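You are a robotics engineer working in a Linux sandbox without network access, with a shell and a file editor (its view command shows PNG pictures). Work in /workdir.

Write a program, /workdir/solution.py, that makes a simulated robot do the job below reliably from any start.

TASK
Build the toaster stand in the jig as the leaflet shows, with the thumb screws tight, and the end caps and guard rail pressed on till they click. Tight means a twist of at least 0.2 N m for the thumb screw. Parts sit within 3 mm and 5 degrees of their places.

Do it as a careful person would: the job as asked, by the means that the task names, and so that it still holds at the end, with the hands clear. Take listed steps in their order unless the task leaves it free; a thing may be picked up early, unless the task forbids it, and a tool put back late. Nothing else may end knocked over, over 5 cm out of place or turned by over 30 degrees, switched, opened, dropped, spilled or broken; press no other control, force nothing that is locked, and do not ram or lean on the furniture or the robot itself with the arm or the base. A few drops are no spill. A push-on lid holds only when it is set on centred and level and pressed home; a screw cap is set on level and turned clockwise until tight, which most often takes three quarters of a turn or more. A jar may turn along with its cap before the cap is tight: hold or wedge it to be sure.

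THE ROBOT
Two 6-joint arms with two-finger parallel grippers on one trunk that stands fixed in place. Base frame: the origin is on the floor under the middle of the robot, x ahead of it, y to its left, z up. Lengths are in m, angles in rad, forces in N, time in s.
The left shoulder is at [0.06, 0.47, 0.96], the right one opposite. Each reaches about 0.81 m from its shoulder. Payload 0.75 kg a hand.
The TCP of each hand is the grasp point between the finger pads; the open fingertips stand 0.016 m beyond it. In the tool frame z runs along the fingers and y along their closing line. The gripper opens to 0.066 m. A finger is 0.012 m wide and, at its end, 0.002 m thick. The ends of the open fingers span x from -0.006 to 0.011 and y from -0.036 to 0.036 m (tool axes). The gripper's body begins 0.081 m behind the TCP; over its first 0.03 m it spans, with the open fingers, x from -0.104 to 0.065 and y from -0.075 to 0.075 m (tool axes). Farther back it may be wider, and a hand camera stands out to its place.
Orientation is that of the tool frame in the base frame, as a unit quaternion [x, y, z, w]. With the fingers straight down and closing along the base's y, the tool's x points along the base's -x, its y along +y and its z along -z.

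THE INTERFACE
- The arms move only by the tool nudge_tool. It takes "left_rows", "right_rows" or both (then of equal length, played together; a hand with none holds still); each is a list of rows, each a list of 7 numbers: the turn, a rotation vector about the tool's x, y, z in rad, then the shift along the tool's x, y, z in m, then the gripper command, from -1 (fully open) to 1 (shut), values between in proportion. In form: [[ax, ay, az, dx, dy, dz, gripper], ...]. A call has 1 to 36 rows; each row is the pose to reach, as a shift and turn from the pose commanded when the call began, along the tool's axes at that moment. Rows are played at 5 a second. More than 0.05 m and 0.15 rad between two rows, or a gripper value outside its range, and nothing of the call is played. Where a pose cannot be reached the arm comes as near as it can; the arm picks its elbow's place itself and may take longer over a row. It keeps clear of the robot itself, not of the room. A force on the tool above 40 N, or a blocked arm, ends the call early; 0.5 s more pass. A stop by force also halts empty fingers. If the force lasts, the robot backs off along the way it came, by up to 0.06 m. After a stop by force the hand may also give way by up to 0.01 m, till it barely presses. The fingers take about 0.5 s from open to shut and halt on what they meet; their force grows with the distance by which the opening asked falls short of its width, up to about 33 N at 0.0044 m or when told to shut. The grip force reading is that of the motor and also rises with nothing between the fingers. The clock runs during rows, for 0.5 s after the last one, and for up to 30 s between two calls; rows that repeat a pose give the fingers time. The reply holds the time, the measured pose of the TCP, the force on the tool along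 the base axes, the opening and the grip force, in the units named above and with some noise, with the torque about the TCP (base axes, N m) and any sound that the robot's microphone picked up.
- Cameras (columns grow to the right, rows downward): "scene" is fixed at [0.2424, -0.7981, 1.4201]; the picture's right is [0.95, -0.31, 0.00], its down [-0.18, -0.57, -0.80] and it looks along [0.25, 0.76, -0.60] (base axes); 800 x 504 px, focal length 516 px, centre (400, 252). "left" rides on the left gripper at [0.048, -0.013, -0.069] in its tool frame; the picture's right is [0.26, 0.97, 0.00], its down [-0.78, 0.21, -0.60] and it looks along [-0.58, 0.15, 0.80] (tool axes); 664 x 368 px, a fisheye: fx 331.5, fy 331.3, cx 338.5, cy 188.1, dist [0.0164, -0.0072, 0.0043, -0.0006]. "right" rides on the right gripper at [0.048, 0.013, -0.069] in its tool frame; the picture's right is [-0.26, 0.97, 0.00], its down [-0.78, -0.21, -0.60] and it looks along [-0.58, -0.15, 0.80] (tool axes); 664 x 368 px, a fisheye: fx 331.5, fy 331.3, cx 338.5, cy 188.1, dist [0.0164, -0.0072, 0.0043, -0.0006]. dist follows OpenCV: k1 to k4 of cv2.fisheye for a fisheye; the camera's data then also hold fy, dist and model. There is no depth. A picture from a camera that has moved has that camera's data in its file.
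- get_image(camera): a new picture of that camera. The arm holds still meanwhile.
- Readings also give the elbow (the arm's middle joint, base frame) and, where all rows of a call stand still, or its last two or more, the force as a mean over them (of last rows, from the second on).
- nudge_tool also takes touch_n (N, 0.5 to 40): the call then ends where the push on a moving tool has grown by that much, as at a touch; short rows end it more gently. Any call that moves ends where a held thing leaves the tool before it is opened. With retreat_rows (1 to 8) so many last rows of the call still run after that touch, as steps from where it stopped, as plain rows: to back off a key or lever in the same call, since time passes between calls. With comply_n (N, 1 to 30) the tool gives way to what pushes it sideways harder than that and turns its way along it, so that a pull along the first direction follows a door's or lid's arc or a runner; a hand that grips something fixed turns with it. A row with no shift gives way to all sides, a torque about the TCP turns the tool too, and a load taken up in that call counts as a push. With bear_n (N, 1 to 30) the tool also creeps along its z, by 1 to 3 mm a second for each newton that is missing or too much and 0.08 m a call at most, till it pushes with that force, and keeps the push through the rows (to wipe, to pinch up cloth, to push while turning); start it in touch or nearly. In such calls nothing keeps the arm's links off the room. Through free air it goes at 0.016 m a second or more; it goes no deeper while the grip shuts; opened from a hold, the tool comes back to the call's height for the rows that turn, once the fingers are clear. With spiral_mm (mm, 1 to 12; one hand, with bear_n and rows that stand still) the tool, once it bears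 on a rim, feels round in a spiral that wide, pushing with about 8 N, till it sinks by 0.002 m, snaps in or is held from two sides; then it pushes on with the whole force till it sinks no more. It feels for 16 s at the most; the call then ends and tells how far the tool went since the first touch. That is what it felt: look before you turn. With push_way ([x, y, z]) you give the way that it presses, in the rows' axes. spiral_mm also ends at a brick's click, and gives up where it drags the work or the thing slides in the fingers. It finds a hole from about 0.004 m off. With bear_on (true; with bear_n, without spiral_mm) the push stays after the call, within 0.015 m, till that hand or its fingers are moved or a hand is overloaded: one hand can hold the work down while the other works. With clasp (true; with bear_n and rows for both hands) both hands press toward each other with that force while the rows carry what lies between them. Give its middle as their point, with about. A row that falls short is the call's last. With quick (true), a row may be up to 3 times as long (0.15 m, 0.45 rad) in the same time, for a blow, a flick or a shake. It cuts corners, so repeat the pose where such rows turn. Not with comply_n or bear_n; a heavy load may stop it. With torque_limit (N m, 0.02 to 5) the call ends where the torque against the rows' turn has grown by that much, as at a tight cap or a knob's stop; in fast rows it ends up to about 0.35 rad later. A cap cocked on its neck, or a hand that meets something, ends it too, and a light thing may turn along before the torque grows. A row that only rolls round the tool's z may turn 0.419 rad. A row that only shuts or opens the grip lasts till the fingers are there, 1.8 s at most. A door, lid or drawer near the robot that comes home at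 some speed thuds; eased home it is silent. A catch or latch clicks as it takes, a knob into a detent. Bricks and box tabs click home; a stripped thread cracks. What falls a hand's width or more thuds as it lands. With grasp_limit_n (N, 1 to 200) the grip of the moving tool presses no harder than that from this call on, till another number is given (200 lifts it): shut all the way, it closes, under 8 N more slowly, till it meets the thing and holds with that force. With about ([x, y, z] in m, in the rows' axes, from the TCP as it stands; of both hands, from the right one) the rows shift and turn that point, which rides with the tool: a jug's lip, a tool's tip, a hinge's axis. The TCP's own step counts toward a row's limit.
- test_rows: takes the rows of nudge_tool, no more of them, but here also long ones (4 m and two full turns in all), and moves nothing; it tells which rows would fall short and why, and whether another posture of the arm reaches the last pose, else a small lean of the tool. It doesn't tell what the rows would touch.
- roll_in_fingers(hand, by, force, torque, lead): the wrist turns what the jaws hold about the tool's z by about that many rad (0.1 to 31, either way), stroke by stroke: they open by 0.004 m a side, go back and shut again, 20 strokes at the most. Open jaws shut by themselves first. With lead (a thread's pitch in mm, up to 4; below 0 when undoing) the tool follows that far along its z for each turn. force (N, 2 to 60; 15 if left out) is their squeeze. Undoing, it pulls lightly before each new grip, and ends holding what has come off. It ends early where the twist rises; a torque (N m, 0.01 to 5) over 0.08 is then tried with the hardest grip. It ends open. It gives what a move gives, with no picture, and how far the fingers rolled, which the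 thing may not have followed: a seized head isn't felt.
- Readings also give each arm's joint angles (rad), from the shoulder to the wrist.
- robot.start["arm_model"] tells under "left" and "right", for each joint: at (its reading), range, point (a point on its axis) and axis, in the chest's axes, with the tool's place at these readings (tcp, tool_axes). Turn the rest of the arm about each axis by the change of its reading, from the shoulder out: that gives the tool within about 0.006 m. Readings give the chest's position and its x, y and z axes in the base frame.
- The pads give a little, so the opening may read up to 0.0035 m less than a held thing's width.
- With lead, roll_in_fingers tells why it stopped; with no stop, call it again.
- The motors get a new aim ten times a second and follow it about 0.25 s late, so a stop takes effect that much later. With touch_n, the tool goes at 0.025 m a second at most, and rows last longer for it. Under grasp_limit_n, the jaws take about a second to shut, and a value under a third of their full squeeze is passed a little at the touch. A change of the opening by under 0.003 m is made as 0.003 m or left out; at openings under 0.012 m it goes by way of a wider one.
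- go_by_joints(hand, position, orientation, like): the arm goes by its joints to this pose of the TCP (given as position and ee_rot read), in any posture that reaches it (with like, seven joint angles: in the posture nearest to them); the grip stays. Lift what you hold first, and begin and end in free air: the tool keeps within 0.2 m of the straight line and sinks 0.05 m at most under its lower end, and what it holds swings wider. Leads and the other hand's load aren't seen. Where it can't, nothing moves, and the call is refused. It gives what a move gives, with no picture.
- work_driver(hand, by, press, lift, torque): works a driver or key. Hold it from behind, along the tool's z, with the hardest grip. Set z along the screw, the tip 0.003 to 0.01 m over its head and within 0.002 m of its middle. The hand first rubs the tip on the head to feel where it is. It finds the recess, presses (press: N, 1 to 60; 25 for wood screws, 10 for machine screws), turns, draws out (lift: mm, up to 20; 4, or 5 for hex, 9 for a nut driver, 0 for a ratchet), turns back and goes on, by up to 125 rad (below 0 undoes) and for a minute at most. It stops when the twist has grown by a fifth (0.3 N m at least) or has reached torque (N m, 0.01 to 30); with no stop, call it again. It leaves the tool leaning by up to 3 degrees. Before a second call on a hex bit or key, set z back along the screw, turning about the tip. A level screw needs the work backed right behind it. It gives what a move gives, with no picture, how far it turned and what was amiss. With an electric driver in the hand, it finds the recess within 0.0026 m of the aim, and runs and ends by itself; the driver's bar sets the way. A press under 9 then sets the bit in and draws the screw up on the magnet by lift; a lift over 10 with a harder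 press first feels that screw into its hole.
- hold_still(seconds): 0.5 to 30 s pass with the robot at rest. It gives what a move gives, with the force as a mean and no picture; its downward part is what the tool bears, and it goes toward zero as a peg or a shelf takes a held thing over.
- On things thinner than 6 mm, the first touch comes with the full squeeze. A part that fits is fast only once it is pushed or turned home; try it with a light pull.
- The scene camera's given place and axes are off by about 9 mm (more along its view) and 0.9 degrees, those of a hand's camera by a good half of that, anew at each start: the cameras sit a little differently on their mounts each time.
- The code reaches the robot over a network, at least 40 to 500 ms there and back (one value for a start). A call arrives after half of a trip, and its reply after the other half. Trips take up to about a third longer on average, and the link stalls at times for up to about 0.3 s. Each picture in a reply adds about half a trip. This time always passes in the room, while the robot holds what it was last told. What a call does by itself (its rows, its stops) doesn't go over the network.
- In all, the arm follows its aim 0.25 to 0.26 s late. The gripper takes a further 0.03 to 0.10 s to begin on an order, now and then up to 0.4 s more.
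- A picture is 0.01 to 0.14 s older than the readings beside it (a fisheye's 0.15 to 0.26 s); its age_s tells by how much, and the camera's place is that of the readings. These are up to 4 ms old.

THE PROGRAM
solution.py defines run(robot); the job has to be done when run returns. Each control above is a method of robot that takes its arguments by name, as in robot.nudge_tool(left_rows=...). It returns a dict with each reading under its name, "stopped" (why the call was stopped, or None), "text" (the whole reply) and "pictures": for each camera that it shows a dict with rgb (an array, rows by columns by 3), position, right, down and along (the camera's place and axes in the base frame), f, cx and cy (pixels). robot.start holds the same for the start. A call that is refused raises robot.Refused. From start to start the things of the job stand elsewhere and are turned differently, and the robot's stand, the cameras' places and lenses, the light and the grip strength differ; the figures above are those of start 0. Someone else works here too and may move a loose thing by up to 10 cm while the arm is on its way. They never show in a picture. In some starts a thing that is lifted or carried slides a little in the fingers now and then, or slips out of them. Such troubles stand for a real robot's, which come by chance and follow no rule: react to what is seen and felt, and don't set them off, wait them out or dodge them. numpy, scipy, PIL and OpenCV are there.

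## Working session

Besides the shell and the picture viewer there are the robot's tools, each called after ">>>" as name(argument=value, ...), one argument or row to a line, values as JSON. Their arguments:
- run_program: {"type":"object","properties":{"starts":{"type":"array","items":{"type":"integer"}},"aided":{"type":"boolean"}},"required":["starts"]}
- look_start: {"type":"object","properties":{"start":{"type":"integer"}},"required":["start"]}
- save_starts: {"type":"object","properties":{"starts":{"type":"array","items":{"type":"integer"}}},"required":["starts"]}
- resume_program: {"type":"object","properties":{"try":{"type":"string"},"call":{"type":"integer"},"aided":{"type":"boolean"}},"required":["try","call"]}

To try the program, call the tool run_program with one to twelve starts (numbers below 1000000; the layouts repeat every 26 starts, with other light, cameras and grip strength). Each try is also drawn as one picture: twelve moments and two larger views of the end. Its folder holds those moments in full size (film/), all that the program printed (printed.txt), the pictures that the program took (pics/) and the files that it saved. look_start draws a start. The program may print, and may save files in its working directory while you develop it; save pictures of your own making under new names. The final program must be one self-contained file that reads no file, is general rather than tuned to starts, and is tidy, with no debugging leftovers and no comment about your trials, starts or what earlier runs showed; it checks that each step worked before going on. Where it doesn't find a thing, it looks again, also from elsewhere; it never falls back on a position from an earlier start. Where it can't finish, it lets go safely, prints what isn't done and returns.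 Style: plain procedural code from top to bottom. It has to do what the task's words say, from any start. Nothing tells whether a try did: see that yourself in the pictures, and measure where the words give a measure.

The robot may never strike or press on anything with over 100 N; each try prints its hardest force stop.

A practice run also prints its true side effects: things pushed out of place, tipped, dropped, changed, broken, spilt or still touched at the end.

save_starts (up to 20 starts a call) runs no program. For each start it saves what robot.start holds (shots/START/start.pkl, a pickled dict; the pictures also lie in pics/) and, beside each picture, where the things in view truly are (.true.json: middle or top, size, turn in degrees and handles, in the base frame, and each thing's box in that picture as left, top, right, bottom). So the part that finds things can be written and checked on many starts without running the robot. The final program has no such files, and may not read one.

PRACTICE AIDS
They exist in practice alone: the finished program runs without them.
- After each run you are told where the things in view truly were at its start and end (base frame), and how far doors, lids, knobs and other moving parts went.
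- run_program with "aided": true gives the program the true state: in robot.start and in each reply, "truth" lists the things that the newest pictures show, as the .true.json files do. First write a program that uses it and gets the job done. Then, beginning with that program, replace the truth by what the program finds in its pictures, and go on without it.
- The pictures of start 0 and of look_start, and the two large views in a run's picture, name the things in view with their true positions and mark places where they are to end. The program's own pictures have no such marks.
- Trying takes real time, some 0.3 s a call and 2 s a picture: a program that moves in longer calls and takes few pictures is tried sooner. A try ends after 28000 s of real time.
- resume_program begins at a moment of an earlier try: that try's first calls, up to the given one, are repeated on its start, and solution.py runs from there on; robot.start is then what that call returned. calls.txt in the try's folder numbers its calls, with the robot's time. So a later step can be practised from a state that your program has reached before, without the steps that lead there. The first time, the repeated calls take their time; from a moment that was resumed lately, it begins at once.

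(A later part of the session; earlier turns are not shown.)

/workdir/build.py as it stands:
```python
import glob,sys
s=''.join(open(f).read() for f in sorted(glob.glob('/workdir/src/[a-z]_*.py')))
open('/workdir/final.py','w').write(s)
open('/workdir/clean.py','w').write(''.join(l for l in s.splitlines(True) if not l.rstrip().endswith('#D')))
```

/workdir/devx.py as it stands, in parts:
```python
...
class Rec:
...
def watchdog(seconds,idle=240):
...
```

```bash
cd /workdir && cat src/z_job.py && cat devx.py
```

```text
# ---------------------------------------------------------------- the job

EASY_REACH = {"left": 0.775, "right": 0.762}
LARGE = ((("shelf", "frame"), 0.22), (("frame tray", "shelf tray", "small tray"), 0.07), (("brace", "rail"), 0.08))


def first_look():
    """Find the jig in the pictures of the start, or else in new ones; gives it and the pictures."""
    views = [picture_of(camera, world.robot.start) for camera in ("scene", *HANDS)]
    for view in views[1:]:
        measure_fingers(view)
    world.walls = [(shape([box(700, 0, 450, 900, 0, 1000 * TABLE + 230, "plain")]), np.eye(4))]
    for step in range(4):
        if jig_from(views) is not None:
            jig = add_thing("jig", jig_from(views), size_of((0.02, 0.02, 4), (20, 20, 0.1)))
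            for view in views:
                take_sockets(view, jig)
            return jig, views
        for arm in world.arms.values():
            views += views_of(arm, (0.55, -0.15 * step * arm.sign, TABLE), 1, 0.35, 0.5, fit=False)
            park(arm)
        views.append(picture_of("scene"))
    raise Trouble("the jig is not to be seen")


def find_large(jig, views, fresh):
    """Get to know the arms' errors from the jig in fresh pictures, and find the large things in all of them."""
    shown = [take_sockets(view, jig) for view in fresh]
    for view in [fresh[k] for k in np.argsort(shown)[::-1] if shown[k]] + fresh:
        measure_things(view, world.things)
    x, y, _ = jig.pose[:3, 3]
    for kinds, top in LARGE * 2:
        search_in(kinds, views, (0.22, y - 0.62, TABLE + 0.002), (x + 0.17, y + 0.62, TABLE + top), 0.005)


def find_small(jig, views):
    middle = jig.pose[:3, 3]
    search_in(["small tray"], views, middle + (-0.35, -0.25, 0.002), middle + (-0.06, 0.25, 0.07), 0.005)
    for kinds in (("cap", "screw"), ("hook",)):
        search_in(kinds, views, middle + (-0.33, -0.25, 0.002), middle + (-0.06, 0.25, 0.09), 0.0025)


def survey():
    """Look the table over, first from high above, and find the parts and their trays."""
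    jig, _ = first_look()
    J, wide, close = jig.pose.copy(), [], []
    leaflet = (shape([box(300, 0, 140, 260, 0, 330, "plain")]), J)
    world.walls = [leaflet, (shape([box(0, 0, 400, 900, 0, 230, "plain")]), J)]
    park(world.arms["left"])
    for _ in range(3):
        fresh = []
        for arm in reversed(world.arms.values()):
            for spot, count in (((-0.03, 0, 0.02), 2), ((-0.09, -0.36 * arm.sign, 0.06), 3)):
                fresh += views_of(arm, carry(J, spot), count, 0.3, 0.42, wide, 50 * DEG, fit=False)
            park(arm)
        fresh.append(picture_of("scene"))
        wide += fresh
        find_large(jig, wide, fresh)
        if not missing(kind for kinds, _ in LARGE for kind in kinds):
            break
    world.walls = [leaflet, (shape([box(-200, 0, 100, 220, 0, 65, "plain")]), J)]
    for _ in range(2):
        for arm in reversed(world.arms.values()):
            close += views_of(arm, carry(J, (-0.2, -0.09 * arm.sign, 0.02)), 3, 0.19, 0.26, close, 55 * DEG)
            park(arm)
        find_small(jig, close + wide[:10])
        if not missing(SMALL):
            break
    world.walls = [leaflet]


def seek_round(kind, spot, count):
    """Look round a spot, on the shelf if that is there and on the table, for the missing things of a kind."""
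    known, small, views, walls = len(things_of(kind)), kind in SMALL, [], world.walls
    reach, top, pitch = (0.15, 0.09, 0.0025) if small else (0.32, 0.24, 0.005)
    levels = [place(shelf)[2, 3] + 0.004 for shelf in things_of("shelf")
              if shelf.done and gap_to(np.array([[*spot[:2], place(shelf)[2, 3], 0]]), shelf.form, place(shelf))[0] < 0.01]
    for level in (*levels, TABLE):
        target = np.array([*spot[:2], level + 0.02])
        if not small:
            world.walls = walls + [(shape([box(0, 0, 220, 220, -20, 1000 * np.ptp(FORMS[kind].corners[:, 2]), "plain")]), pose(target))]
        for arm in sorted(world.arms.values(), key=lambda arm: norm(arm.shoulder - target)):
            if len(views) < count and not arm.held:
                if not other_arm(arm).held:
                    park(other_arm(arm))
                views += views_of(arm, target, count - len(views), *((0.15, 0.25) if small else (0.3, 0.45)), views, 30 * DEG)
        world.walls = walls
        for view in views: snap(view)  #D
        if views:
            search_in([kind], views, target - (reach, reach, 0.018), target + (reach, reach, top), pitch)
        if len(things_of(kind)) > known:
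            return True
        count += 3
    return False


def seek(kind):
    """Look for a missing thing, first where such things were lost or seemed to be, then all over the table."""
    J = place(things_of("jig")[0])
    hints = [middle_of(FORMS[kind], lost.pose) for lost in world.lost[::-1] if lost.kind == kind][:3]
    first = hints[0] if hints else carry(J, (-0.22, 0, 0))
    steps = itertools.product((-0.22, 0, 0.2), np.arange(-3, 4) * 0.16) if kind in SMALL else [(-0.05, y) for y in (-0.35, 0, 0.35)]
    spots = sorted((carry(J, (x, y, 0)) for x, y in steps), key=lambda spot: norm((spot - first)[:2]))
    return any(seek_round(kind, spot, 4 if k < 3 else 3) for k, spot in enumerate(hints + spots))


def mount(plan):
    """Set the held part into a seat and leave it there; it stays for good unless it is only lodged."""
    arm, seat, turns, clicks = plan.last.arm, plan.to.seat, plan.to.turns, world.clicks
    thing = arm.held
    set_in(arm, seat, turns)
    for_good = plan.way != "lodge" or seat.kind == "cap" and world.clicks > clicks
    if for_good and seat.kind == "screw":
        start_thread(arm, seat)
    clicked = for_good and seat.kind in ("cap", "rail") and (world.clicks > clicks or press(arm, carry(arm.pose, PADS), (13, 20, 26, 32)))
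    glide(arm, arm.pose, free=False)
    let_go(arm, arm.width + 2 * plan.last.margin, seat.base)
    seat.fast = clicked
    if clicked:
        set_place(thing, goal_of(seat, turns), slack_of(thing, goal_of(seat, turns), 0.7), seat.base)
    elif not seen_in(arm, thing, seat, turns):
        raise Trouble("it is not in its seat")
    thing.lodged = True
    if for_good:
        note_seated(thing, seat, turns)


def note_seated(thing, seat, turns):
    seat.thing, seat.turns, seat.fast, thing.done = thing, turns, seat.fast or seat.kind not in RESTING, True
    attach(thing, seat.base)


def next_move(seats, shunned):
    """The part that is easiest to get into one of these seats, and the plan for it; a tight plan only if need be."""
    tray = seats[0].base if "tray" in seats[0].base.kind else False
    things = [arm.held for arm in world.arms.values() if arm.held]
    things = things or [each for each in things_of(seats[0].kind) if not each.done and each.parent is not tray]
    for world.boldness in (0, 0, 1, 2, 2):
        plans = [(plan_for(each, seats, shunned), each) for each in things]
        if any(plan for plan, _ in plans):
            return min([(plan, each) for plan, each in plans if plan], key=lambda pair: pair[0].cost)
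    return None, None


def fit_one(seats):
    """Get one more part into one of these seats; False if that fails again and again."""
    kind, shunned, troubles, lost = seats[0].kind, [], 0, len(world.lost)
    for _ in range(40):
        mark_point(kind)  #D
        plan, holders = None, [arm for arm in world.arms.values() if arm.held]
        try:
            if len(world.lost) > lost and not holders:
                seek_round(kind, middle_of(FORMS[kind], world.lost[-1].pose), 4)
                lost = len(world.lost)
            for thing, goal in itertools.product(things_of(kind), ways_into(seats)):
                if not thing.done and not in_hand(thing) and misfit(goal.seat, place(thing)) < 1:
                    note_seated(thing, goal.seat, min(ways_into([goal.seat]), key=lambda way: norm(way.pose - place(thing))).turns)
                    return True
            plan, thing = next_move(seats, shunned)
            trace("PLAN", *((thing.name, plan_text(thing, plan), world.boldness) if plan else ["none"]))  #D
            if not plan and holders:
                set_aside(holders[0])
                raise Trouble("it cannot be set in as it is held")
            if not plan:
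                if not missing([kind]) or not seek(kind):
                    return False
                lost = len(world.lost)
            elif plan.way == "draw":
                draw_forth(thing, plan.first)
            elif plan.way == "rake":
                rake(thing, plan)
            elif not holders:
                pick_up(thing, plan.first)
            elif plan.way == "hand over":
                pass_over(thing, plan)
            elif plan.way == "put down":
                put_down(plan.first.arm, plan.to.pose, plan.last.margin)
            else:
                mount(plan)
                if thing.done:
                    return True
        except Trouble as trouble:
            print(f"{seats[0].name if len(seats) == 1 else kind}: {trouble}")
            trace("TROUBLE", trouble)  #D
            troubles += 1
            if plan and not holders:
                shunned.append(plan.first)
            if troubles > 7:
                break
    return False


def try_thrice(name, action, *arguments):
    """Do something, up to three times if it goes wrong; False if it never works."""
    for _ in range(3):
        try:
            mark_point(action.__name__)  #D
            action(*arguments)
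            return True
        except Trouble as trouble:
            print(f"{name}: {trouble}")
            trace("TROUBLE", trouble)  #D
    return False


def fasten(seat):
    return seat.fast or try_thrice(seat.name, tighten if seat.kind == "screw" else press_on_top, seat)


def clear_the_way():
    """A brace that lies where a frame would bar the way to it goes back onto its tray."""
    J, braces = place(things_of("jig")[0]), things_of("brace")
    for brace, tray in itertools.product(braces, things_of("frame tray")):
        if brace.parent is None and (abs(carry(inverse(J), place(brace)[:3, 3])[:2]) < (0.17, 0.205)).all():
            places = [seat("brace", "place in the tray", tray, at) for at in TRAY_PLACES["brace"][2]]
            fit_one([max(places, key=lambda each: min(abs(goal_of(each) - place(other))[1, 3] for other in things_of("brace")))])
            for other in things_of("brace"):
                other.done = other.lodged = False


def bring_within_reach(seats):
    """If a seat is too far for either arm, draw the jig nearer; gives the socket that was held and where it stood."""
    def way_from(seat, arm):
        return (true_shoulder(arm) - goal_of(seat)[:3, 3]) * (1, 1, 0)

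    def lack(seat, arm):
        return norm(way_from(seat, arm)) - EASY_REACH[arm.name]

    jig, left, right = things_of("jig")[0], world.arms["left"], world.arms["right"]
    far = max(seats, key=lambda seat: min(lack(seat, left), lack(seat, right)))
    arm = min(left, right, key=lambda arm: lack(far, arm))
    socket = np.array([-POST_X, FRAME_Y if arm is left else -FRAME_Y, 30]) * MM
    home = carry(jig.pose, socket)
    if lack(far, arm) > 0.004:
        way = unit(unit(way_from(far, arm)) + unit(jig.pose[:3, :3] @ socket * (1, 1, 0)))
        try_thrice("jig", slide_jig, socket, home + way * min(1.1 * lack(far, arm) + 0.004, 0.046))
    return socket, home


def build():
    """Take the steps of the leaflet in their order, as far as they succeed."""
    jig, held = things_of("jig")[0], None
    for kind in DEPTHS:
        if not any(seat.kind == kind for seat in world.seats):
            world.seats += seats_for(kind)
        seats = [seat for seat in world.seats if seat.kind == kind]
        if kind == "cap" and not all(seat.thing for seat in seats):
            held = bring_within_reach(seats)
        for _ in seats:
            free = [seat for seat in seats if not seat.thing]
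            if free and not fit_one(free if kind == "hook" else free[:1]):
                return False
            if not all(fasten(seat) for seat in seats if seat.thing):
                return False
        if held and norm(carry(jig.pose, held[0]) - held[1]) > 0.02:
            try_thrice("jig", slide_jig, *held)
    return True


def inspect():
    """Look the finished stand over; a seat whose part is not in it counts as free again."""
    shelf, views = mounted("shelf")[0], []
    for arm in world.arms.values():
        views += views_of(arm, carry(place(shelf), (POCKET_X * MM, -0.05 * arm.sign, 0)), 1, 0.2, 0.3, lowest=20 * DEG)
        park(arm)
    for seat in world.seats:
        thing = seat.thing
        if any(belies(view, thing) for view in views) and not any(shows(view, thing) for view in views):
            arm = min(world.arms.values(), key=lambda arm: norm(arm.shoulder - place(thing)[:3, 3]))
            if seat.kind == "hook" and not seen_in(arm, thing, seat, seat.turns):
                seat.thing, seat.fast, thing.done = None, False, False
    return all(seat.thing for seat in world.seats)


def stand_clear():
    for arm in world.arms.values():
        try:
            if arm.held:
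                set_aside(arm)
            park(arm)
        except Trouble as trouble:
            print(f"{arm.name} hand: {trouble}")


def report():
    undone = [seat.name + (" (not fast)" if seat.thing else "") for seat in world.seats if not (seat.thing and seat.fast)]
    undone += [f"{kind} step" for kind in DEPTHS if not any(seat.kind == kind for seat in world.seats)]
    print("Not done: " + ", ".join(undone) if undone else "The toaster stand is built.")


def run(robot):
    set_up(robot)
    try:
        survey()
        clear_the_way()
        for _ in range(3):
            if not build() or inspect():
                break
    except Trouble as trouble:
        print(trouble)
    stand_clear()
    report()
# dev helpers, exec'd after final.py
import pickle,time,sys,json
np.set_printoptions(precision=3,suppress=True,linewidth=200)
class Rec:
    def __init__(s,robot,out='calls.pkl'):
        s.r=robot;s.start=robot.start;s.Refused=robot.Refused;s.f=open(out,'wb');s.n=0;s.truth=robot.start.get('truth');s.put(('start',{},dict(robot.start)))
    def put(s,x): pickle.dump(x,s.f);s.f.flush()
    def __getattr__(s,k):
        def f(**kw):
            s.n+=1;Rec.beat=time.time()
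            r=getattr(s.r,k)(**kw);s.put((k,kw,dict(r)));s.last=r;Rec.beat=time.time()
            if r.get('stopped') or 'heard' in r.get('text',''): trace('!!',k,r.get('stopped'),[l for l in r['text'].split('\n') if 'heard' in l])
            if r.get('truth'): s.truth=r['truth']
            return r
        return f
def load_calls(run):
    f=open(run if run.endswith('pkl') else f'/workdir/runs/{run}/calls.pkl','rb');out=[]
    while True:
        try: out.append(pickle.load(f))
        except EOFError: return out
def notes(r): return [l for l in r['text'].split('\n') if not any(k in l for k in('_position','_ee_rot','force:','_torque','_opening','angles','_elbow','chest','time:','allow'))]
def rz(a): return turn(Z*a*DEG)
def tool(az=0,tilt=0,roll=0): return rz(az)@turn(-Y*tilt*DEG)@np.diag([-1.,1,-1])@rz(-roll)
def truth_things(truth):
    ts=truth['things'] if isinstance(truth,dict) else truth
    return ts
def shots_truth(s):
    out={}
    for c in ('scene','left','right'):
        for t in json.load(open(f'/workdir/shots/{s%26}/pics/000_{c}.true.json'))['things']: out[(t['name'],tuple(t['centre']))]=t
    return sorted(out.values(),key=lambda t:(t['name'],t['centre'][1]))
def init_truth(ts,small=True):
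    sp=size_of((.05,.05,.5),(.5,.5,.2));tr=size_of((.05,.05,1),(3,3,.1))
    by=lambda n:[t for t in ts if t['name']==n]
    t=by('assembly jig')[0];jig=add_thing('jig',pose((*t['centre'][:2],.74),rz(t['yaw']%180-90)),size_of((.01,.01,.3),(.3,.3,.05)))
    fs=sorted(by('side frame'),key=lambda t:-t['centre'][1])
    add_thing('frame tray',pose((*fs[0]['centre'][:2],.74),rz(fs[0]['yaw']-90)),tr)
    for t in fs: add_thing('frame',pose((*t['centre'][:2],.7484),rz(t['yaw']-90))@pose((0,-.009,0)),size_of(.5,(.5,.5,.2)))
    for t in by('cross brace'): add_thing('brace',pose(t['centre'],rz(t['yaw'])),size_of((.3,.3+t['tilt'],.5),.5))
    t=by('steel shelf')[0];add_thing('shelf tray',pose((*t['centre'][:2],.74),rz(t['yaw'])),tr)
    add_thing('shelf',pose((*t['centre'][:2],.7605),rz(t['yaw']+90))@pose((.0065,0,0)),sp)
    for t in by('guard rail'): add_thing('rail',pose((*t['centre'][:2],.7485),rz(t['yaw'])),size_of(1,.5))
    c=by('end cap')+by('thumb screw')
    tray=add_thing('small tray',jig.pose@pose((-.242,0,0)),size_of((.05,.05,3),(10,15,.1)))
    if small:
        for t in by('utensil hook'):
            if t['tilt']<5: add_thing('hook',pose(t['centre'],rz(t['yaw']+90))@pose((.014,0,.015)),size_of(2,1))
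        for t in by('thumb screw'):
            if t['tilt']<5: add_thing('screw',pose(t['centre'])@pose((0,0,-.0075)),size_of(1,1))
        for t in by('end cap'):
            if t['tilt']<5: add_thing('cap',pose(t['centre'],rz(t['yaw']+90))@pose((0,0,-.0095)),size_of(1,1))
    world.walls=[(shape([box(300,0,140,260,0,330,'plain')]),jig.pose.copy())]
def overlay(view,things=None,sc=1.4,hands=False,text=''):
    im=np.ascontiguousarray((255*(view.rgb[:,:,::-1]/255.)**.7).astype(np.uint8));im=cv2.resize(im,None,fx=sc,fy=sc,interpolation=cv2.INTER_CUBIC)
    hul=thing_hulls()
    L=[outline(view,t.form,place(t),hul,view.hulls,5) for t in (things or world.things)]
    if view.camera in world.arms: L+=[outline(view,FINGER_LINES[s],finger_place(world.arms[view.camera],s),spacing=6) for s in SIDES]
    for l in L:
        for u,r in zip(l.pixels,l.rim): cv2.circle(im,(int((u[0]+.5)*sc*4-2),int((u[1]+.5)*sc*4-2)),3,(0,255,0) if r else (0,0,255),-1,cv2.LINE_AA,2)
    if hands:
        for a in world.arms.values():
            if a.name!=view.camera:
                for b in arm_balls(a,true_links(a),a.opening):
                    u=pixels_of(view,b[:3]);d=b[:3]-view.pose[:3,3]
                    if d@view.pose[:3,2]>.02: cv2.circle(im,(int(u[0]*sc),int(u[1]*sc)),int(b[3]/norm(d)*view.focal[0]*sc),(255,128,0),1,cv2.LINE_AA)
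    cv2.putText(im,text,(5,20),0,.6,(255,0,255),2)
    return im
def sheet(ims,out='/workdir/v/c.png',cols=2):
    ims=[cv2.resize(i,(int(ims[0].shape[0]*i.shape[1]/i.shape[0]),ims[0].shape[0])) if i.shape!=ims[0].shape else i for i in ims];w=max(i.shape[1] for i in ims)
    ims=[np.pad(i,((0,0),(0,w-i.shape[1]),(0,0))) for i in ims]
    while len(ims)%cols: ims.append(ims[0]*0)
    cv2.imwrite(out,np.vstack([np.hstack(ims[i:i+cols]) for i in range(0,len(ims),cols)]))
def errs(a):
    e=a.errors;return f'off {e[:6]/DEG} give {e[6:12]/DEG} shift {e[12:15]/MM} drift {e[15:18]/DEG} {e[18:]/MM}'
def which_start():
    import os,re
    return int(re.search(r'start(\d+)',os.getcwd()).group(1))

def watchdog(seconds,idle=240):
    import threading,faulthandler
    t0=time.time()
    def w():
        while True:
            time.sleep(2)
            if time.time()-t0>seconds or time.time()-Rec.beat>idle:
                print('WATCHDOG',time.time()-t0,flush=True);faulthandler.dump_traceback(file=sys.__stderr__);os._exit(3)
    Rec.beat=time.time();threading.Thread(target=w,daemon=True).start()

# ---- logging, snapshots, checkpoints
import os
def _f(x):
    if isinstance(x,(float,np.floating)): return '%.2f'%x if abs(x)<10 else '%.1f'%x
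    if isinstance(x,np.ndarray): return '['+' '.join('%.1f'%v for v in x.ravel())+']'
    if isinstance(x,(tuple,list)): return '('+' '.join(map(_f,x))+')'
    return str(x)
T0=time.time();LOG=None
def trace(*a):
    global LOG
    if LOG is None: LOG=open('log.txt','w')
    r=world.robot;LOG.write('%d %.0f/%.0f %s\n'%(getattr(r,'n',0),time.time()-T0,time.process_time(),' '.join(map(_f,a))));LOG.flush()
def snap(view):
    n=getattr(world.robot,'n',0);os.makedirs('snap',exist_ok=True)
    cv2.imwrite('snap/%d.jpg'%n,overlay(view,text=str(n)),[cv2.IMWRITE_JPEG_QUALITY,88]);return ''
def in_hand_text(arm):
    t=arm.held;G=inverse(t.pose)
    if not hasattr(t,'G0') or t.G0[0] is not arm: t.G0=(arm,t.pose.copy())
    s=step_at(t.G0[1][:3,3],np.array([.003,0,.006]))@step_between(t.G0[1],t.pose);return _f(np.r_[s[:3]/DEG,s[3:]/MM])+' op %.1f'%(arm.opening/MM)
def grip_text(g,P):
    T=P@g.tool;z=T[:3,2];return '%s t%.0f az%.0f m%.0f %s'%(g.arm.name[0],np.arccos(-z[2])/DEG,np.arctan2(z[1],z[0])/DEG,g.margin/MM,np.round(g.tool[:3,3]/MM).astype(int))
def plan_text(th,p):
    return '%s %.2f %s -> %s %s'%(p.way,p.cost,grip_text(p.first,place(th)),grip_text(p.last,p.to.pose),getattr(getattr(p.to,'seat',None),'name',''))
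def _forms(): return {**{('F',k):v for k,v in FORMS.items()},('R',):world.robot}
def mark_point(label=''):
    r=world.robot
    if not isinstance(r,Rec): return
    ids={id(v):k for k,v in _forms().items()}
    class P(pickle.Pickler):
        def persistent_id(s,o): return ids.get(id(o))
    os.makedirs('ck',exist_ok=True);rd=world.reading;world.reading={k:v for k,v in rd.items() if k!='pictures'}
    with open('ck/%d.pkl'%r.n,'wb') as f: P(f).dump(vars(world))
    trace('CK',label)
def resume(robot,run,call):
    fs=_forms();fs[('R',)]=robot
    class U(pickle.Unpickler):
        def persistent_load(s,k): return fs[tuple(k)]
    vars(world).update(U(open(f'/workdir/runs/{run}/ck/{call}.pkl','rb')).load())
    if robot is not None: robot.n=call
def DEBUG(kind,e,good): trace('find',kind,'*' if good else '-',middle_of(FORMS[kind],e.pose)*1000,'tilt',np.arccos(e.pose[2,2])/DEG,'fit',e.fit,'hue',e.hue,'n',e.count)

def rd(arm,label=''):
    r=world.reading;n=arm.name
    trace(label,'p',arm.pose[:3,3]*1000,'F',np.array(r.get(n+'_mean force',r[n+'_force'])),'T*10',np.array(r[n+'_wrist_torque'])*10,'op',arm.opening*1000,'ff',r[n+'_finger_force'],'lag',(arm.aim-arm.q)*1000)
def dev_build(kinds):
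    for kind in kinds:
        if not any(seat.kind == kind for seat in world.seats): world.seats += seats_for(kind)
        skip=[];seats=[s for s in world.seats if s.kind==kind]
        for _ in range(COUNTS[kind]+1):
            for s in seats:
                if s.thing and s.name not in skip:
                    trace('DONE',s.name,fasten(s));skip.append(s.name)
            free=[s for s in seats if not s.thing and s.name not in skip]
            if not free: break
            if not fit_one(free if kind=='hook' else free[:1]):
                trace('FAILED',free[0].name);print('FAILED',free[0].name);skip.append(free[0].name)
                for arm in world.arms.values():
                    if arm.held:
                        try: set_aside(arm)
                        except Trouble as t:
                            trace('set aside',t)
                            if arm.held: return
                if kind in('frame','shelf'): return
                if kind=='hook': break
    return True
```

```bash
cd /workdir && python build.py && cat > solution.py <<'EOF'
exec(open('/workdir/final.py').read());exec(open('/workdir/devx.py').read())
job=run
def run(robot):
    watchdog(5000);job(Rec(robot))
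EOF
cat src/j_grasp.py
```

```text
# ---------------------------------------------------------------- choosing grips

MARGINS, LEAST_MARGIN = (0.009, 0.005), 0.0028
BACK_OFF = 0.04
PICK_LIFTS = {"frame": 0.04, "brace": 0.035, "shelf": 0.04, "screw": 0.035, "cap": 0.03, "rail": 0.04, "hook": 0.035}
GRIPS = {}


def pinches(centre, closing, approach, width, tilts, depths, cost=0.0):
    """Grips across a place of a thing (mm), leaning by each tilt about the closing line, either way round."""
    found = []
    for tilt, side, depth in itertools.product(tilts, SIDES, depths):
        R = axes_from(turn(closing * tilt * DEG) @ approach, side * closing)
        found.append((pose((centre - R @ (3, 0, depth)) * MM, R), width * MM, cost + 0.012 * max(depth - 6, 0) ** 2))
    return found


def pinches_of(kind):
    fan, half, ring = range(-90, 91, 10), range(-60, 61, 15), range(-180, 180, 10)
    if kind == "jig":
        return [pinches((-POST_X, y * FRAME_Y, z), axis, -Z, 28, fan, [6, 10]) for y in SIDES for z in (32, 39) for axis in (X, Y)]
    if kind == "frame":
        top = [pinches((x, 0, 162.5), Y, -Z, 15, fan, [3]) for x in range(-60, 61, 15)]
        return top + [pinches((x, 0, 162.5), Z, y * Y, 15, half, [3], 0.5) for x in (-65, -22, 22, 65) for y in SIDES]
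    if kind == "brace":
        flat = [pinches((x, 0, 0), Y, -Z, 15, half, [6, 10]) for x in range(-60, 61, 20)]
        corners = [pinches((x, 0, 0), turn(X * roll * DEG) @ Y, turn(X * roll * DEG) @ -Z, 21.1, range(-40, 41, 10), [4, 7], 1.0)
                   for x in range(-80, 81, 20) for roll in (-50, -41, 41, 50)]
        return flat + corners + [pinches((x, 0, 5), Y, -Z, 15, [0], [13], 2.0) for x in (-20, 0, 20)]
    if kind == "shelf":
        tilts = (*range(-25, 26, 5), -60, -45, -35, 35, 45, 60)
        pocket = [pinches((-97.3, 0, z), X, -Z, 14.6, tilts, [9], 0.15 * (z - 13)) for z in (13, 14, 15)]
        pocket += [pinches((-97.3, y * POCKET_PITCH, 13), X, -Z, 14.6, (-35, -25, 25, 35), [9]) for y in SIDES]
        return pocket + [pinches((-91, y, 9), Z, X, 18, half, [-8]) for y in (-38, -32, -25, 25, 32, 38)]
    if kind == "rail":
        return [pinches((x, 0, 61), turn(X * roll * DEG) @ Y, turn(X * roll * DEG) @ -Z, 6, half, [6], 0.4 * (abs(roll) < 40))
                for x in range(-60, 61, 30) for roll in range(-90, 91, 15)]
    if kind == "screw":
        knob = [pinches((0, 0, 21), turn(Z * a * DEG) @ X, -Z, 25.2, ring, [6, 10]) for a in range(0, 180, 15)]
        brim = [pinches((10.5 * np.cos(a), 10.5 * np.sin(a), 21), Z, -np.array([np.cos(a), np.sin(a), 0]), 12, [0], [14.5], 1.2)
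                for a in np.arange(0, 360, 10) * DEG]
        return knob + brim + [pinches((0, 0, 7), axis, -Z, 14, ring, [10], 1.5) for axis in (X, Y)]
    if kind == "cap":
        sides = [pinches((0, 0, 10), axis, -Z, 21.8, ring, [8, 11]) for axis in (X, Y)]
        corners = [pinches((0, 0, z), turn(Z * a * DEG) @ X, -Z, 30.4, range(-85, 86, 5), [7, 11], 0.8 + 0.05 * (z + abs(a % 90 - 45)))
                   for a in (35, 45, 55, 125, 135, 145) for z in (10, 14)]
        return sides + corners + [pinches((0, 0, 9), Z, X, 18, range(0, 360, 15), [9], 1.0)]
    head = [pinches((-5, 0, z), axis, -Z, width, ring, [9, 11, 13], 0.15 * (z - 7)) for axis, width in ((X, 19.2), (Y, 13.8)) for z in (7, 9)]
    shank = [pinches((-11, 0, -25), turn(Z * a * DEG) @ X, -Z, 3, range(0, 360, 20), [13], 1.5) for a in range(0, 180, 30)]
    ends = [pinches((x, y, -1.75), Z, X, 29.5, ring, [12], 0.7 - 0.1 * x + 0.1 * abs(y)) for x in (0, -3) for y in (-2.5, 0, 2.5)]
    return head + shank + ends + [pinches((-17, 0, -38), Y, Z, 3, range(0, 360, 15), [9], 1.0)]


def grips_of(kind):
    """The poses of the tool on a thing, in the thing's axes, with their widths and how little each is liked."""
    if kind not in GRIPS:
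        tools, widths, costs = map(np.array, zip(*itertools.chain(*pinches_of(kind))))
        clear = np.ones(len(tools), bool)
        for arm, back in itertools.product(world.arms.values(), (0, 0.012, 0.025)):
            balls = hand_at(arm, backed(tools, back), widths + 2 * MARGINS[-1])
            clear &= gap_to(balls.reshape(-1, 4), FORMS[kind], np.eye(4)).reshape(len(tools), -1).min(1) > 1.5 * MM
        GRIPS[kind] = Record(tools=tools[clear], widths=widths[clear], costs=costs[clear])
    return GRIPS[kind]


def backed(T, distance):
    return T @ pose((0, 0, -distance))


def raised(T, height):
    return pose(height * Z) @ T


def drawn_forth(T):
    """The shelf's pose when it has been drawn toward the robot and away from the frame beside it."""
    return T @ pose((0.018, -0.04 * np.sign(T[0, 1]), 0))


def tipping(T):
    """The shelf's poses as the side with the pockets is raised about the other, and then all of it."""
    starts = [T @ pose((-0.018 * min(1, k / 5), 0, 0)) for k in range(17)]
    poses = [turned(start, 4 * k * DEG * T[:3, 1], carry(start, (0.085, 0, 0))) for k, start in enumerate(starts)]
    return np.array(poses + [raised(poses[-1], 0.04)])


def hand_at(arm, tools, openings):
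    """The balls of a hand for many poses, each with its own opening."""
    balls = placed_balls(tools, hand_balls(arm, 0))
    sides = np.repeat([0.5, -0.5, 0], [len(FINGER_BALLS), len(FINGER_BALLS), len(body_balls(1))])
    balls[..., :3] += sides[:, None] * (tools[:, :3, 1] * openings[:, None])[:, None]
    return balls


def reach_cost(arm, mass, *stages):
    """How hard it is for an arm to take a load through poses that lie near each other; infinite if it can't."""
    q = joints_for(arm, np.array(stages), true_shoulder(arm)) - arm.errors[OFFSETS]
    room = leeway(q).min(0)
    cost = 0.6 * ramp(room, 0.3, 0) ** 2 + 1.2 * ramp(q[0, ..., 2], 1.2, 0.42) ** 2 + 0.5 * ramp(q[0, ..., 4], 0.6, 0.15)
    usable = (room > 0.04 - 0.025 * world.boldness) & (np.ptp(q, axis=0).max(-1) < 1) & (q[0, ..., 2] > least_bend(mass))
    return np.where(usable, cost + ramp(q[0, ..., 2] - least_bend(mass), 0.4, 0) ** 2, np.inf)


def way_cost(thing, a, b):
    return (0.5 + 8 * thing.mass) * joint_span(a, b)


def room_cost(arm, tools, widths, lift, placed):
    """How tight it is for the hand to get to these poses and lift from them, and the margin to open the fingers by."""
    def gap(chosen, poses, openings):
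        return np.concatenate([room_gap(hand_at(arm, poses[part], openings[part]), placed)
                               for part in np.array_split(chosen, len(chosen) // 300 + 1)]) + 0.8 * MM * world.boldness

    margins = np.array(MARGINS + (LEAST_MARGIN,) * (world.boldness > 0))
    gaps, free = np.full((len(margins), len(tools)), -1.0), np.arange(len(tools))
    for k in reversed(range(len(margins))):
        gaps[k, free] = gap(free, tools, widths + 2 * margins[k])
        free = free[gaps[k, free] > 0]
    free = np.nonzero(gaps[-1] > 0)[0]
    if len(free):
        links = chain(arm, joints_for(arm, tools[free], true_shoulder(arm)), true_shoulder(arm))
        others = [room_gap(link_balls(links), placed) - 8 * MM]
        others += [gap(free, backed(tools, back), widths + 2 * margins[-1]) for back in (0.012, 0.025, BACK_OFF)]
        others += [gap(free, raised(tools, share * lift), widths) for share in (0, 0.5, 1)]
        gaps[:, free] = np.minimum(gaps[:, free], np.min(others, 0))
    costs = np.where(gaps > 0.3 * MM, 2.5 * ramp(gaps, 7 * MM, 0) ** 2 + 0.3 * ramp(gaps, 0.025, 0), np.inf)
    costs += np.array([0, 0.3, 1.8])[:len(margins), None]
    return costs.min(0), margins[costs.argmin(0)]


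def costs_at(arm, thing, grips, poses, lift, chosen=None, load=None):
    """For each pose of a thing and each grip, how hard it is to take it or leave it there, and the fingers' margin."""
    poses = np.array(poses)[:, None]
    tools = poses @ grips.tools
    costs = reach_cost(arm, thing.mass if load is None else load, tools, raised(tools, lift), backed(tools, BACK_OFF))
    costs += weight_cost(thing, poses, grips.tools)
    if chosen is not None:
        costs[:, ~chosen] = np.inf
    margins, (i, k) = np.zeros(costs.shape), np.nonzero(costs < 9)
    if len(i):
        keys = np.round(np.column_stack([tools[i, k, :3].reshape(-1, 12), grips.widths[k]]) * 2000 + 0.123)
        _, first, same = np.unique(keys, axis=0, return_index=True, return_inverse=True)
        yielding = [other for other in world.things if world.boldness > 1 and other.kind in SMALL and not other.done]
        room, margin = room_cost(arm, tools[i, k][first], grips.widths[k][first], lift, obstacles([thing, *yielding]))
        margins[i, k] = margin[same]
        costs[i, k] += room[same]
    return np.where(margins > 0, costs, np.inf), margins


def lies_loose(thing):
    """Whether it is a small thing that does not stand in a hole."""
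    places = usual_places(thing.kind) if thing.kind in ("screw", "hook") else []
    return thing.kind in SMALL and not thing.lodged and all(apart_from(place(thing), T) > 4 * MM for T in places)


def costs_of_taking(arm, thing, grips):
    """For each grip, how hard it is to take a thing from where it rests, the fingers' margin and the joints after it."""
    T, lift = place(thing), 0.003 if thing.kind == "shelf" or lies_loose(thing) else PICK_LIFTS[thing.kind]
    (costs,), (margins,) = costs_at(arm, thing, grips, [T], lift, load=min(thing.mass, 0.2))
    if thing.kind == "brace" and not thing.lodged:
        costs[grips.widths > 16 * MM] = np.inf
    if thing.kind == "shelf":
        tools, T = tipping(T)[:, None] @ grips.tools, tipping(T)[-1]
        costs += reach_cost(arm, 0.2, tools[:-1], tools[1:]).max(0) + reach_cost(arm, thing.mass, tools[-1]) - 1
        gaps = np.min([room_gap(hand_at(arm, each, grips.widths), obstacles([thing])) for each in tools[2::2]], 0)
        costs += np.where(abs(grips.tools[:, 1, 3]) < POCKET_PITCH / 2 * MM, 9 * ramp(gaps, 0.008, 0), np.inf)
    return Record(costs=costs + grips.costs, margins=margins, q=readings_for(arm, T @ grips.tools))


def costs_of_leaving(arm, thing, grips, goals, lift, chosen=None):
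    """For each grip, how hard it is to leave a thing at the easiest of some goals, that goal, the margin and the joints."""
    poses = np.array([goal.pose for goal in goals])
    costs, margins = costs_at(arm, thing, grips, poses, lift, chosen)
    costs += [[goal.cost] for goal in goals]
    if thing.kind == "shelf":
        costs[:, grips.widths < 16 * MM] = np.inf
    best = costs.argmin(0)
    return Record(costs=costs.min(0), goals=[goals[k] for k in best], margins=margins[best, np.arange(len(best))],
                  q=readings_for(arm, poses[best] @ grips.tools))


def grip_of(arm, grips, k, margin):
    return Record(arm=arm, tool=grips.tools[k], width=grips.widths[k], cost=grips.costs[k], margin=margin)


def cheapest(plans):
    return min((plan for plan in plans if plan and np.isfinite(plan.cost)), key=lambda plan: plan.cost, default=None)


def drawing_plan(thing, poses, chosen=None):
    """The easiest grip by which to draw a thing through some poses without lifting it, or None."""
    grips, plans = grips_of(thing.kind), []
    for arm in world.arms.values():
        costs, margins = costs_at(arm, thing, grips, poses, 0.006, chosen, load=0.2)
        total = costs.sum(0) + grips.costs
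        grip = grip_of(arm, grips, total.argmin(), margins[:, total.argmin()].min())
        plans.append(Record(way="draw", cost=total.min(), first=grip, last=grip, to=Record(pose=poses[-1])))
    return cheapest(plans)


def raking_plan(thing):
    """The easiest way to drag a thing out of a nook under the tips of the shut fingers, or None."""
    T, placed, plans = place(thing), obstacles([thing]), []
    middle = carry(T, (-0.005, 0, 0.0065)) if thing.kind == "hook" else middle_of(thing.form, T)
    top, balls = np.append(middle[:2], carry(T, thing.form.corners)[:, 2].max()), placed_balls(raised(T, 2 * MM), thing.form.balls)
    shifts = 0.03 * spin(np.arange(24) * np.pi / 12, 2)[:, :, 0]
    moving = balls + np.pad(shifts, ((0, 0), (0, 1)))[:, None, None] * np.linspace(0.25, 1, 4)[:, None, None]
    probes = np.pad((top + shifts)[:, None] + np.outer((0.005, 0.02, 0.035, 0.05), Z), ((0, 0), (0, 0), (0, 1)))
    merits = gaps_to(probes.reshape(-1, 4), placed).reshape(len(shifts), -1).mean(1) + 2 * np.minimum(room_gap(moving, placed), 0).sum(1)
    shift = shifts[np.argmax(merits - np.maximum(place(things_of("jig")[0])[0, 3] - 0.25 - (top + shifts)[:, 0], 0))]
    tools = [pose(top, turn(a * DEG * Z) @ turn(tilt * DEG * axis) @ turn(np.pi * Y)) @ pose((-0.004, 0, -0.016))
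             for a in range(0, 360, 15) for tilt in range(-50, 51, 10) for axis in (X, Y)]
    for arm in world.arms.values():
        touching = np.array(tools)
        tips = hand_at(arm, touching, np.zeros(len(tools)))
        touching[:, :3, 3] += top - tips[np.arange(len(tools)), (tips[..., 2] - tips[..., 3]).argmin(1), :3] + MM * Z
        ends = pose(shift) @ touching
        costs = reach_cost(arm, 0, touching, ends, backed(touching, BACK_OFF)) + RANDOM.random(len(tools)) + touching[:, 2, 2]
        for poses in (touching, ends):
            costs += room_cost(arm, poses, np.full(len(tools), -2 * LEAST_MARGIN), 0.005, placed)[0]
        grip = Record(arm=arm, tool=inverse(T) @ touching[costs.argmin()], margin=0)
        plans.append(Record(way="rake", cost=20 + costs.min(), first=grip, last=grip, to=Record(pose=shifted(T, shift))))
    return cheapest(plans)


def some_of(costs, count):
    """A mixed choice of the cheaper grips, as a mask."""
    chosen = np.zeros(len(costs), bool)
    chosen[np.argsort(costs - RANDOM.gumbel(size=len(costs)))[:count]] = True
    return chosen & np.isfinite(costs)


def hands_apart(giver, taker, grips, a, b):
    """For pairs of grips on one thing, how near the two hands come to each other."""
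    sets = []
    for arm, chosen in ((giver, a), (taker, b)):
        openings = grips.widths[chosen] + 2 * MARGINS[-1]
        balls = hand_at(arm, grips.tools[chosen], openings - MARGINS[-1])[:, ::2]
        sets.append((balls, hand_at(arm, backed(grips.tools[chosen], 0.015), openings)[:, 1::2]))
    ours, theirs = (np.concatenate(pair, 1).astype(np.float32) for pair in sets)
    flat = theirs.reshape(-1, 4)
    return np.array([((cdist(flat[:, :3], balls[:, :3]) - balls[:, 3]).min(1) - flat[:, 3]).reshape(len(b), -1).min(1)
                     for balls in ours])


def hand_over_plan(thing, grips, giver, start, end):
    """The cheapest way to pass a thing to the other hand: its cost, both grips' numbers and the pose in the air."""
    taker = other_arm(giver)
    a, b = (np.nonzero(some_of(each.costs, 45 if thing.mass < HEAVY else 14))[0] for each in (start, end))
    if not len(a) or not len(b):
        return np.inf, None, None, None
    gaps = hands_apart(giver, taker, grips, a, b)
    pairs = start.costs[a, None] + end.costs[b] + np.where(gaps > 3 * MM, 2 * ramp(gaps, 0.025, 0) ** 2, np.inf)
    count = min(5000, 1200000 // pairs.size, 60000 // len(a))
    poses = np.tile(np.eye(4), (count, 1, 1, 1))
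    if thing.kind == "shelf":
        yaws, leans, rolls = RANDOM.uniform((25, 48, -22), (120, 80, 22), (count, 3)).T * DEG
        poses[:, 0, :3, :3] = spin(-giver.sign * yaws, 2) @ spin(leans, 1) @ spin(rolls, 2)
        poses[:, 0, :3, 3] = RANDOM.uniform((0.24, -0.09, 0.96), (0.35, 0.09, 1.13), (count, 3))
    else:
        leans = Rotation.from_rotvec(RANDOM.normal(size=(count, 3)) * (1, 1, 0) * (0.8 if thing.mass < 0.08 else 0.1))
        poses[:, 0, :3, :3] = spin(RANDOM.uniform(-np.pi, np.pi, count), 2) @ leans.as_matrix()
        poses[:, 0, :3, 3] = RANDOM.uniform((0.3, -0.15, 0.9), (0.52, 0.15, 1.15), (count, 3))
    poses[:, 0, :3, 3] -= poses[:, 0, :3, :3] @ grips.tools[a, :3, 3].mean(0)
    poses = poses[room_gap(placed_balls(poses[:, 0], thing.form.balls), obstacles([thing])) > 0.03]
    ours, theirs = (reach_cost(arm, thing.mass, poses @ tools, backed(poses @ tools, BACK_OFF))
                    + 3 * weight_cost(thing, poses, tools) + way_cost(thing, readings_for(arm, poses @ tools), q)
                    for arm, tools, q in ((giver, grips.tools[a], start.q[a]), (taker, grips.tools[b], end.q[b])))
    total = pairs + ours[:, :, None] + theirs[:, None] + 2 * poses[:, :, 2, 3, None] - 2
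    for h, i, k in zip(*np.unravel_index(np.argsort(total, None)[:300:3], total.shape)):
        if np.isfinite(total[h, i, k]):
            balls = [arm_balls(arm, true_links(arm, readings_for(arm, poses[h, 0] @ grips.tools[n])), 0.03)
                     for arm, n in ((giver, a[i]), (taker, b[k]))]
            forearms = min(ball_gap(balls[0][-6:], balls[1]), ball_gap(balls[1][-6:], balls[0]))
            if min(forearms, room_gap(np.vstack(balls), obstacles([thing]))) > 0.025:
                return total[h, i, k], a[i], b[k], poses[h, 0]
    return np.inf, None, None, None


def free_spots(thing):
    """Places on the mounted shelf where a small thing has room."""
    shelves = [shelf for shelf in things_of("shelf") if shelf.done and thing.kind in SMALL]
    spots = [carry(place(shelf), (x, y, 0.004)) for shelf in shelves for x, y in ((-0.045, -0.07), (-0.045, 0.07), (-0.01, 0))]
    return [spot for spot in spots if gaps_to(np.array([[*spot, 0]]), obstacles([thing, *shelves]))[0] > 0.035]


def stations_for(thing):
    """Poses in which a small thing can be laid on the shelf, to be taken anew."""
    rests = {"cap": [np.eye(3), turn(np.pi / 2 * X), turn(-np.pi / 2 * X), turn(np.pi / 2 * Y), turn(-np.pi / 2 * Y)],
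             "hook": RESTS["hook"][2:], "screw": [turn(69 * DEG * axis) for axis in (X, Y, -X, -Y)]}.get(thing.kind, [])
    stations = []
    for spot, rest, yaw in itertools.product(free_spots(thing), rests, range(0, 360, 30)):
        T = pose(R=turn(yaw * DEG * Z) @ rest)
        T[:3, 3] = spot - (*middle_of(thing.form, T)[:2], carry(T, thing.form.corners)[:, 2].min())
        stations.append(Record(pose=T, seat=None, cost=0.0))
    return stations


def stops_on_the_way(thing, grips, stops, ends):
    """Those of some resting places from which a thing goes most easily to its goal, with the cost of that."""
    poses = [stop.pose for stop in stops]
    onward = np.min([(costs_at(arm, thing, grips, poses, 0.03, some_of(ends[arm.name].costs, 25))[0] + ends[arm.name].costs).min(1)
                     for arm in world.arms.values()], 0)
    return [Record(**{**vars(stops[k]), "pose": raised(stops[k].pose, drop), "cost": stops[k].cost + onward[k] + 250 * drop})
            for k in np.argsort(onward)[:40] if np.isfinite(onward[k])
            for drop in ((0, 0.003, 0.007) if in_hand(thing) and not stops[k].seat else (0,))]


def plan_move(thing, goals, lodgings, shunned):
    """The next leg of the easiest way of a thing to one of its goals, or None: two grips and what lies between."""
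    grips, arms, holder = grips_of(thing.kind), list(world.arms.values()), in_hand(thing)
    if holder:
        grips = joined(Record(tools=inverse(thing.pose)[None], widths=[holder.width], costs=[holder.grip_cost]), grips)
    starts, ends, plans = {}, {}, []
    for arm in arms:
        if holder:
            costs = np.where((np.arange(len(grips.costs)) == 0) & (arm is holder), grips.costs, np.inf)
            starts[arm.name] = Record(costs=costs, margins=np.full(len(costs), MARGINS[-1]), q=np.tile(arm.q, (len(costs), 1)))
        else:
            starts[arm.name] = costs_of_taking(arm, thing, grips)
            for grip in shunned:
                starts[arm.name].costs += 2 * ramp(np.abs(grips.tools - grip.tool)[:, :3, :3].max((1, 2)), 0.6, 0) * (grip.arm is arm)
        ends[arm.name] = costs_of_leaving(arm, thing, grips, goals, DEPTHS[thing.kind] + 0.012)
        ends[arm.name].costs += 2 * grips.costs
    if not any(np.isfinite(end.costs).any() for end in ends.values()):
        return None
    if not any(np.isfinite(start.costs).any() for start in starts.values()):
        return raking_plan(thing) if world.boldness and thing.raked < 3 and thing.kind in (*SMALL, "brace") else None

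    def carrying(way, arm, end, more):
        start = starts[arm.name]
        total = start.costs + end.costs + way_cost(thing, start.q, end.q) + more
        k = total.argmin()
        way = way or ("lodge" if end.goals[k].seat else "put down")
        return Record(way=way, cost=total[k], first=grip_of(arm, grips, k, start.margins[k]),
                      last=grip_of(arm, grips, k, end.margins[k]), to=end.goals[k])

    def handing(arm, end):
        cost, a, b, T = hand_over_plan(thing, grips, arm, starts[arm.name], end)
        if T is not None:
            return Record(way="hand over", cost=cost + (3 if thing.kind in SMALL else 1.5), to=Record(pose=T),
                          first=grip_of(arm, grips, a, starts[arm.name].margins[a]), last=grip_of(other_arm(arm), grips, b, end.margins[b]))

    def good_enough():
        return cheapest(plans) and cheapest(plans).cost < 3 + 2 * bool(holder)

    plans += [carrying("direct", arm, ends[arm.name], -grips.costs) for arm in arms]
    if not good_enough():
        plans += [handing(arm, ends[other_arm(arm).name]) for arm in arms]
    stops = [] if good_enough() else stations_for(thing) + lodgings
    stops = stops and stops_on_the_way(thing, grips, stops, ends)
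    if stops:
        plans += [carrying(None, arm, costs_of_leaving(arm, thing, grips, stops, 0.03, some_of(starts[arm.name].costs, 40)), 0)
                  for arm in arms]
    if stops and not cheapest(plans):
        chosen = some_of(grips.costs, 250)
        plans += [handing(arm, costs_of_leaving(other_arm(arm), thing, grips, stops[:20], 0.03, chosen)) for arm in arms]
    if world.boldness and not holder and free_spots(thing):
        anyhow = {name: Record(**vars(start), goals=goals[:1] * len(grips.costs)) for name, start in starts.items()}
        plans += [carrying("set aside", arm, anyhow[arm.name], 15) for arm in arms]
    return cheapest(plans)
```

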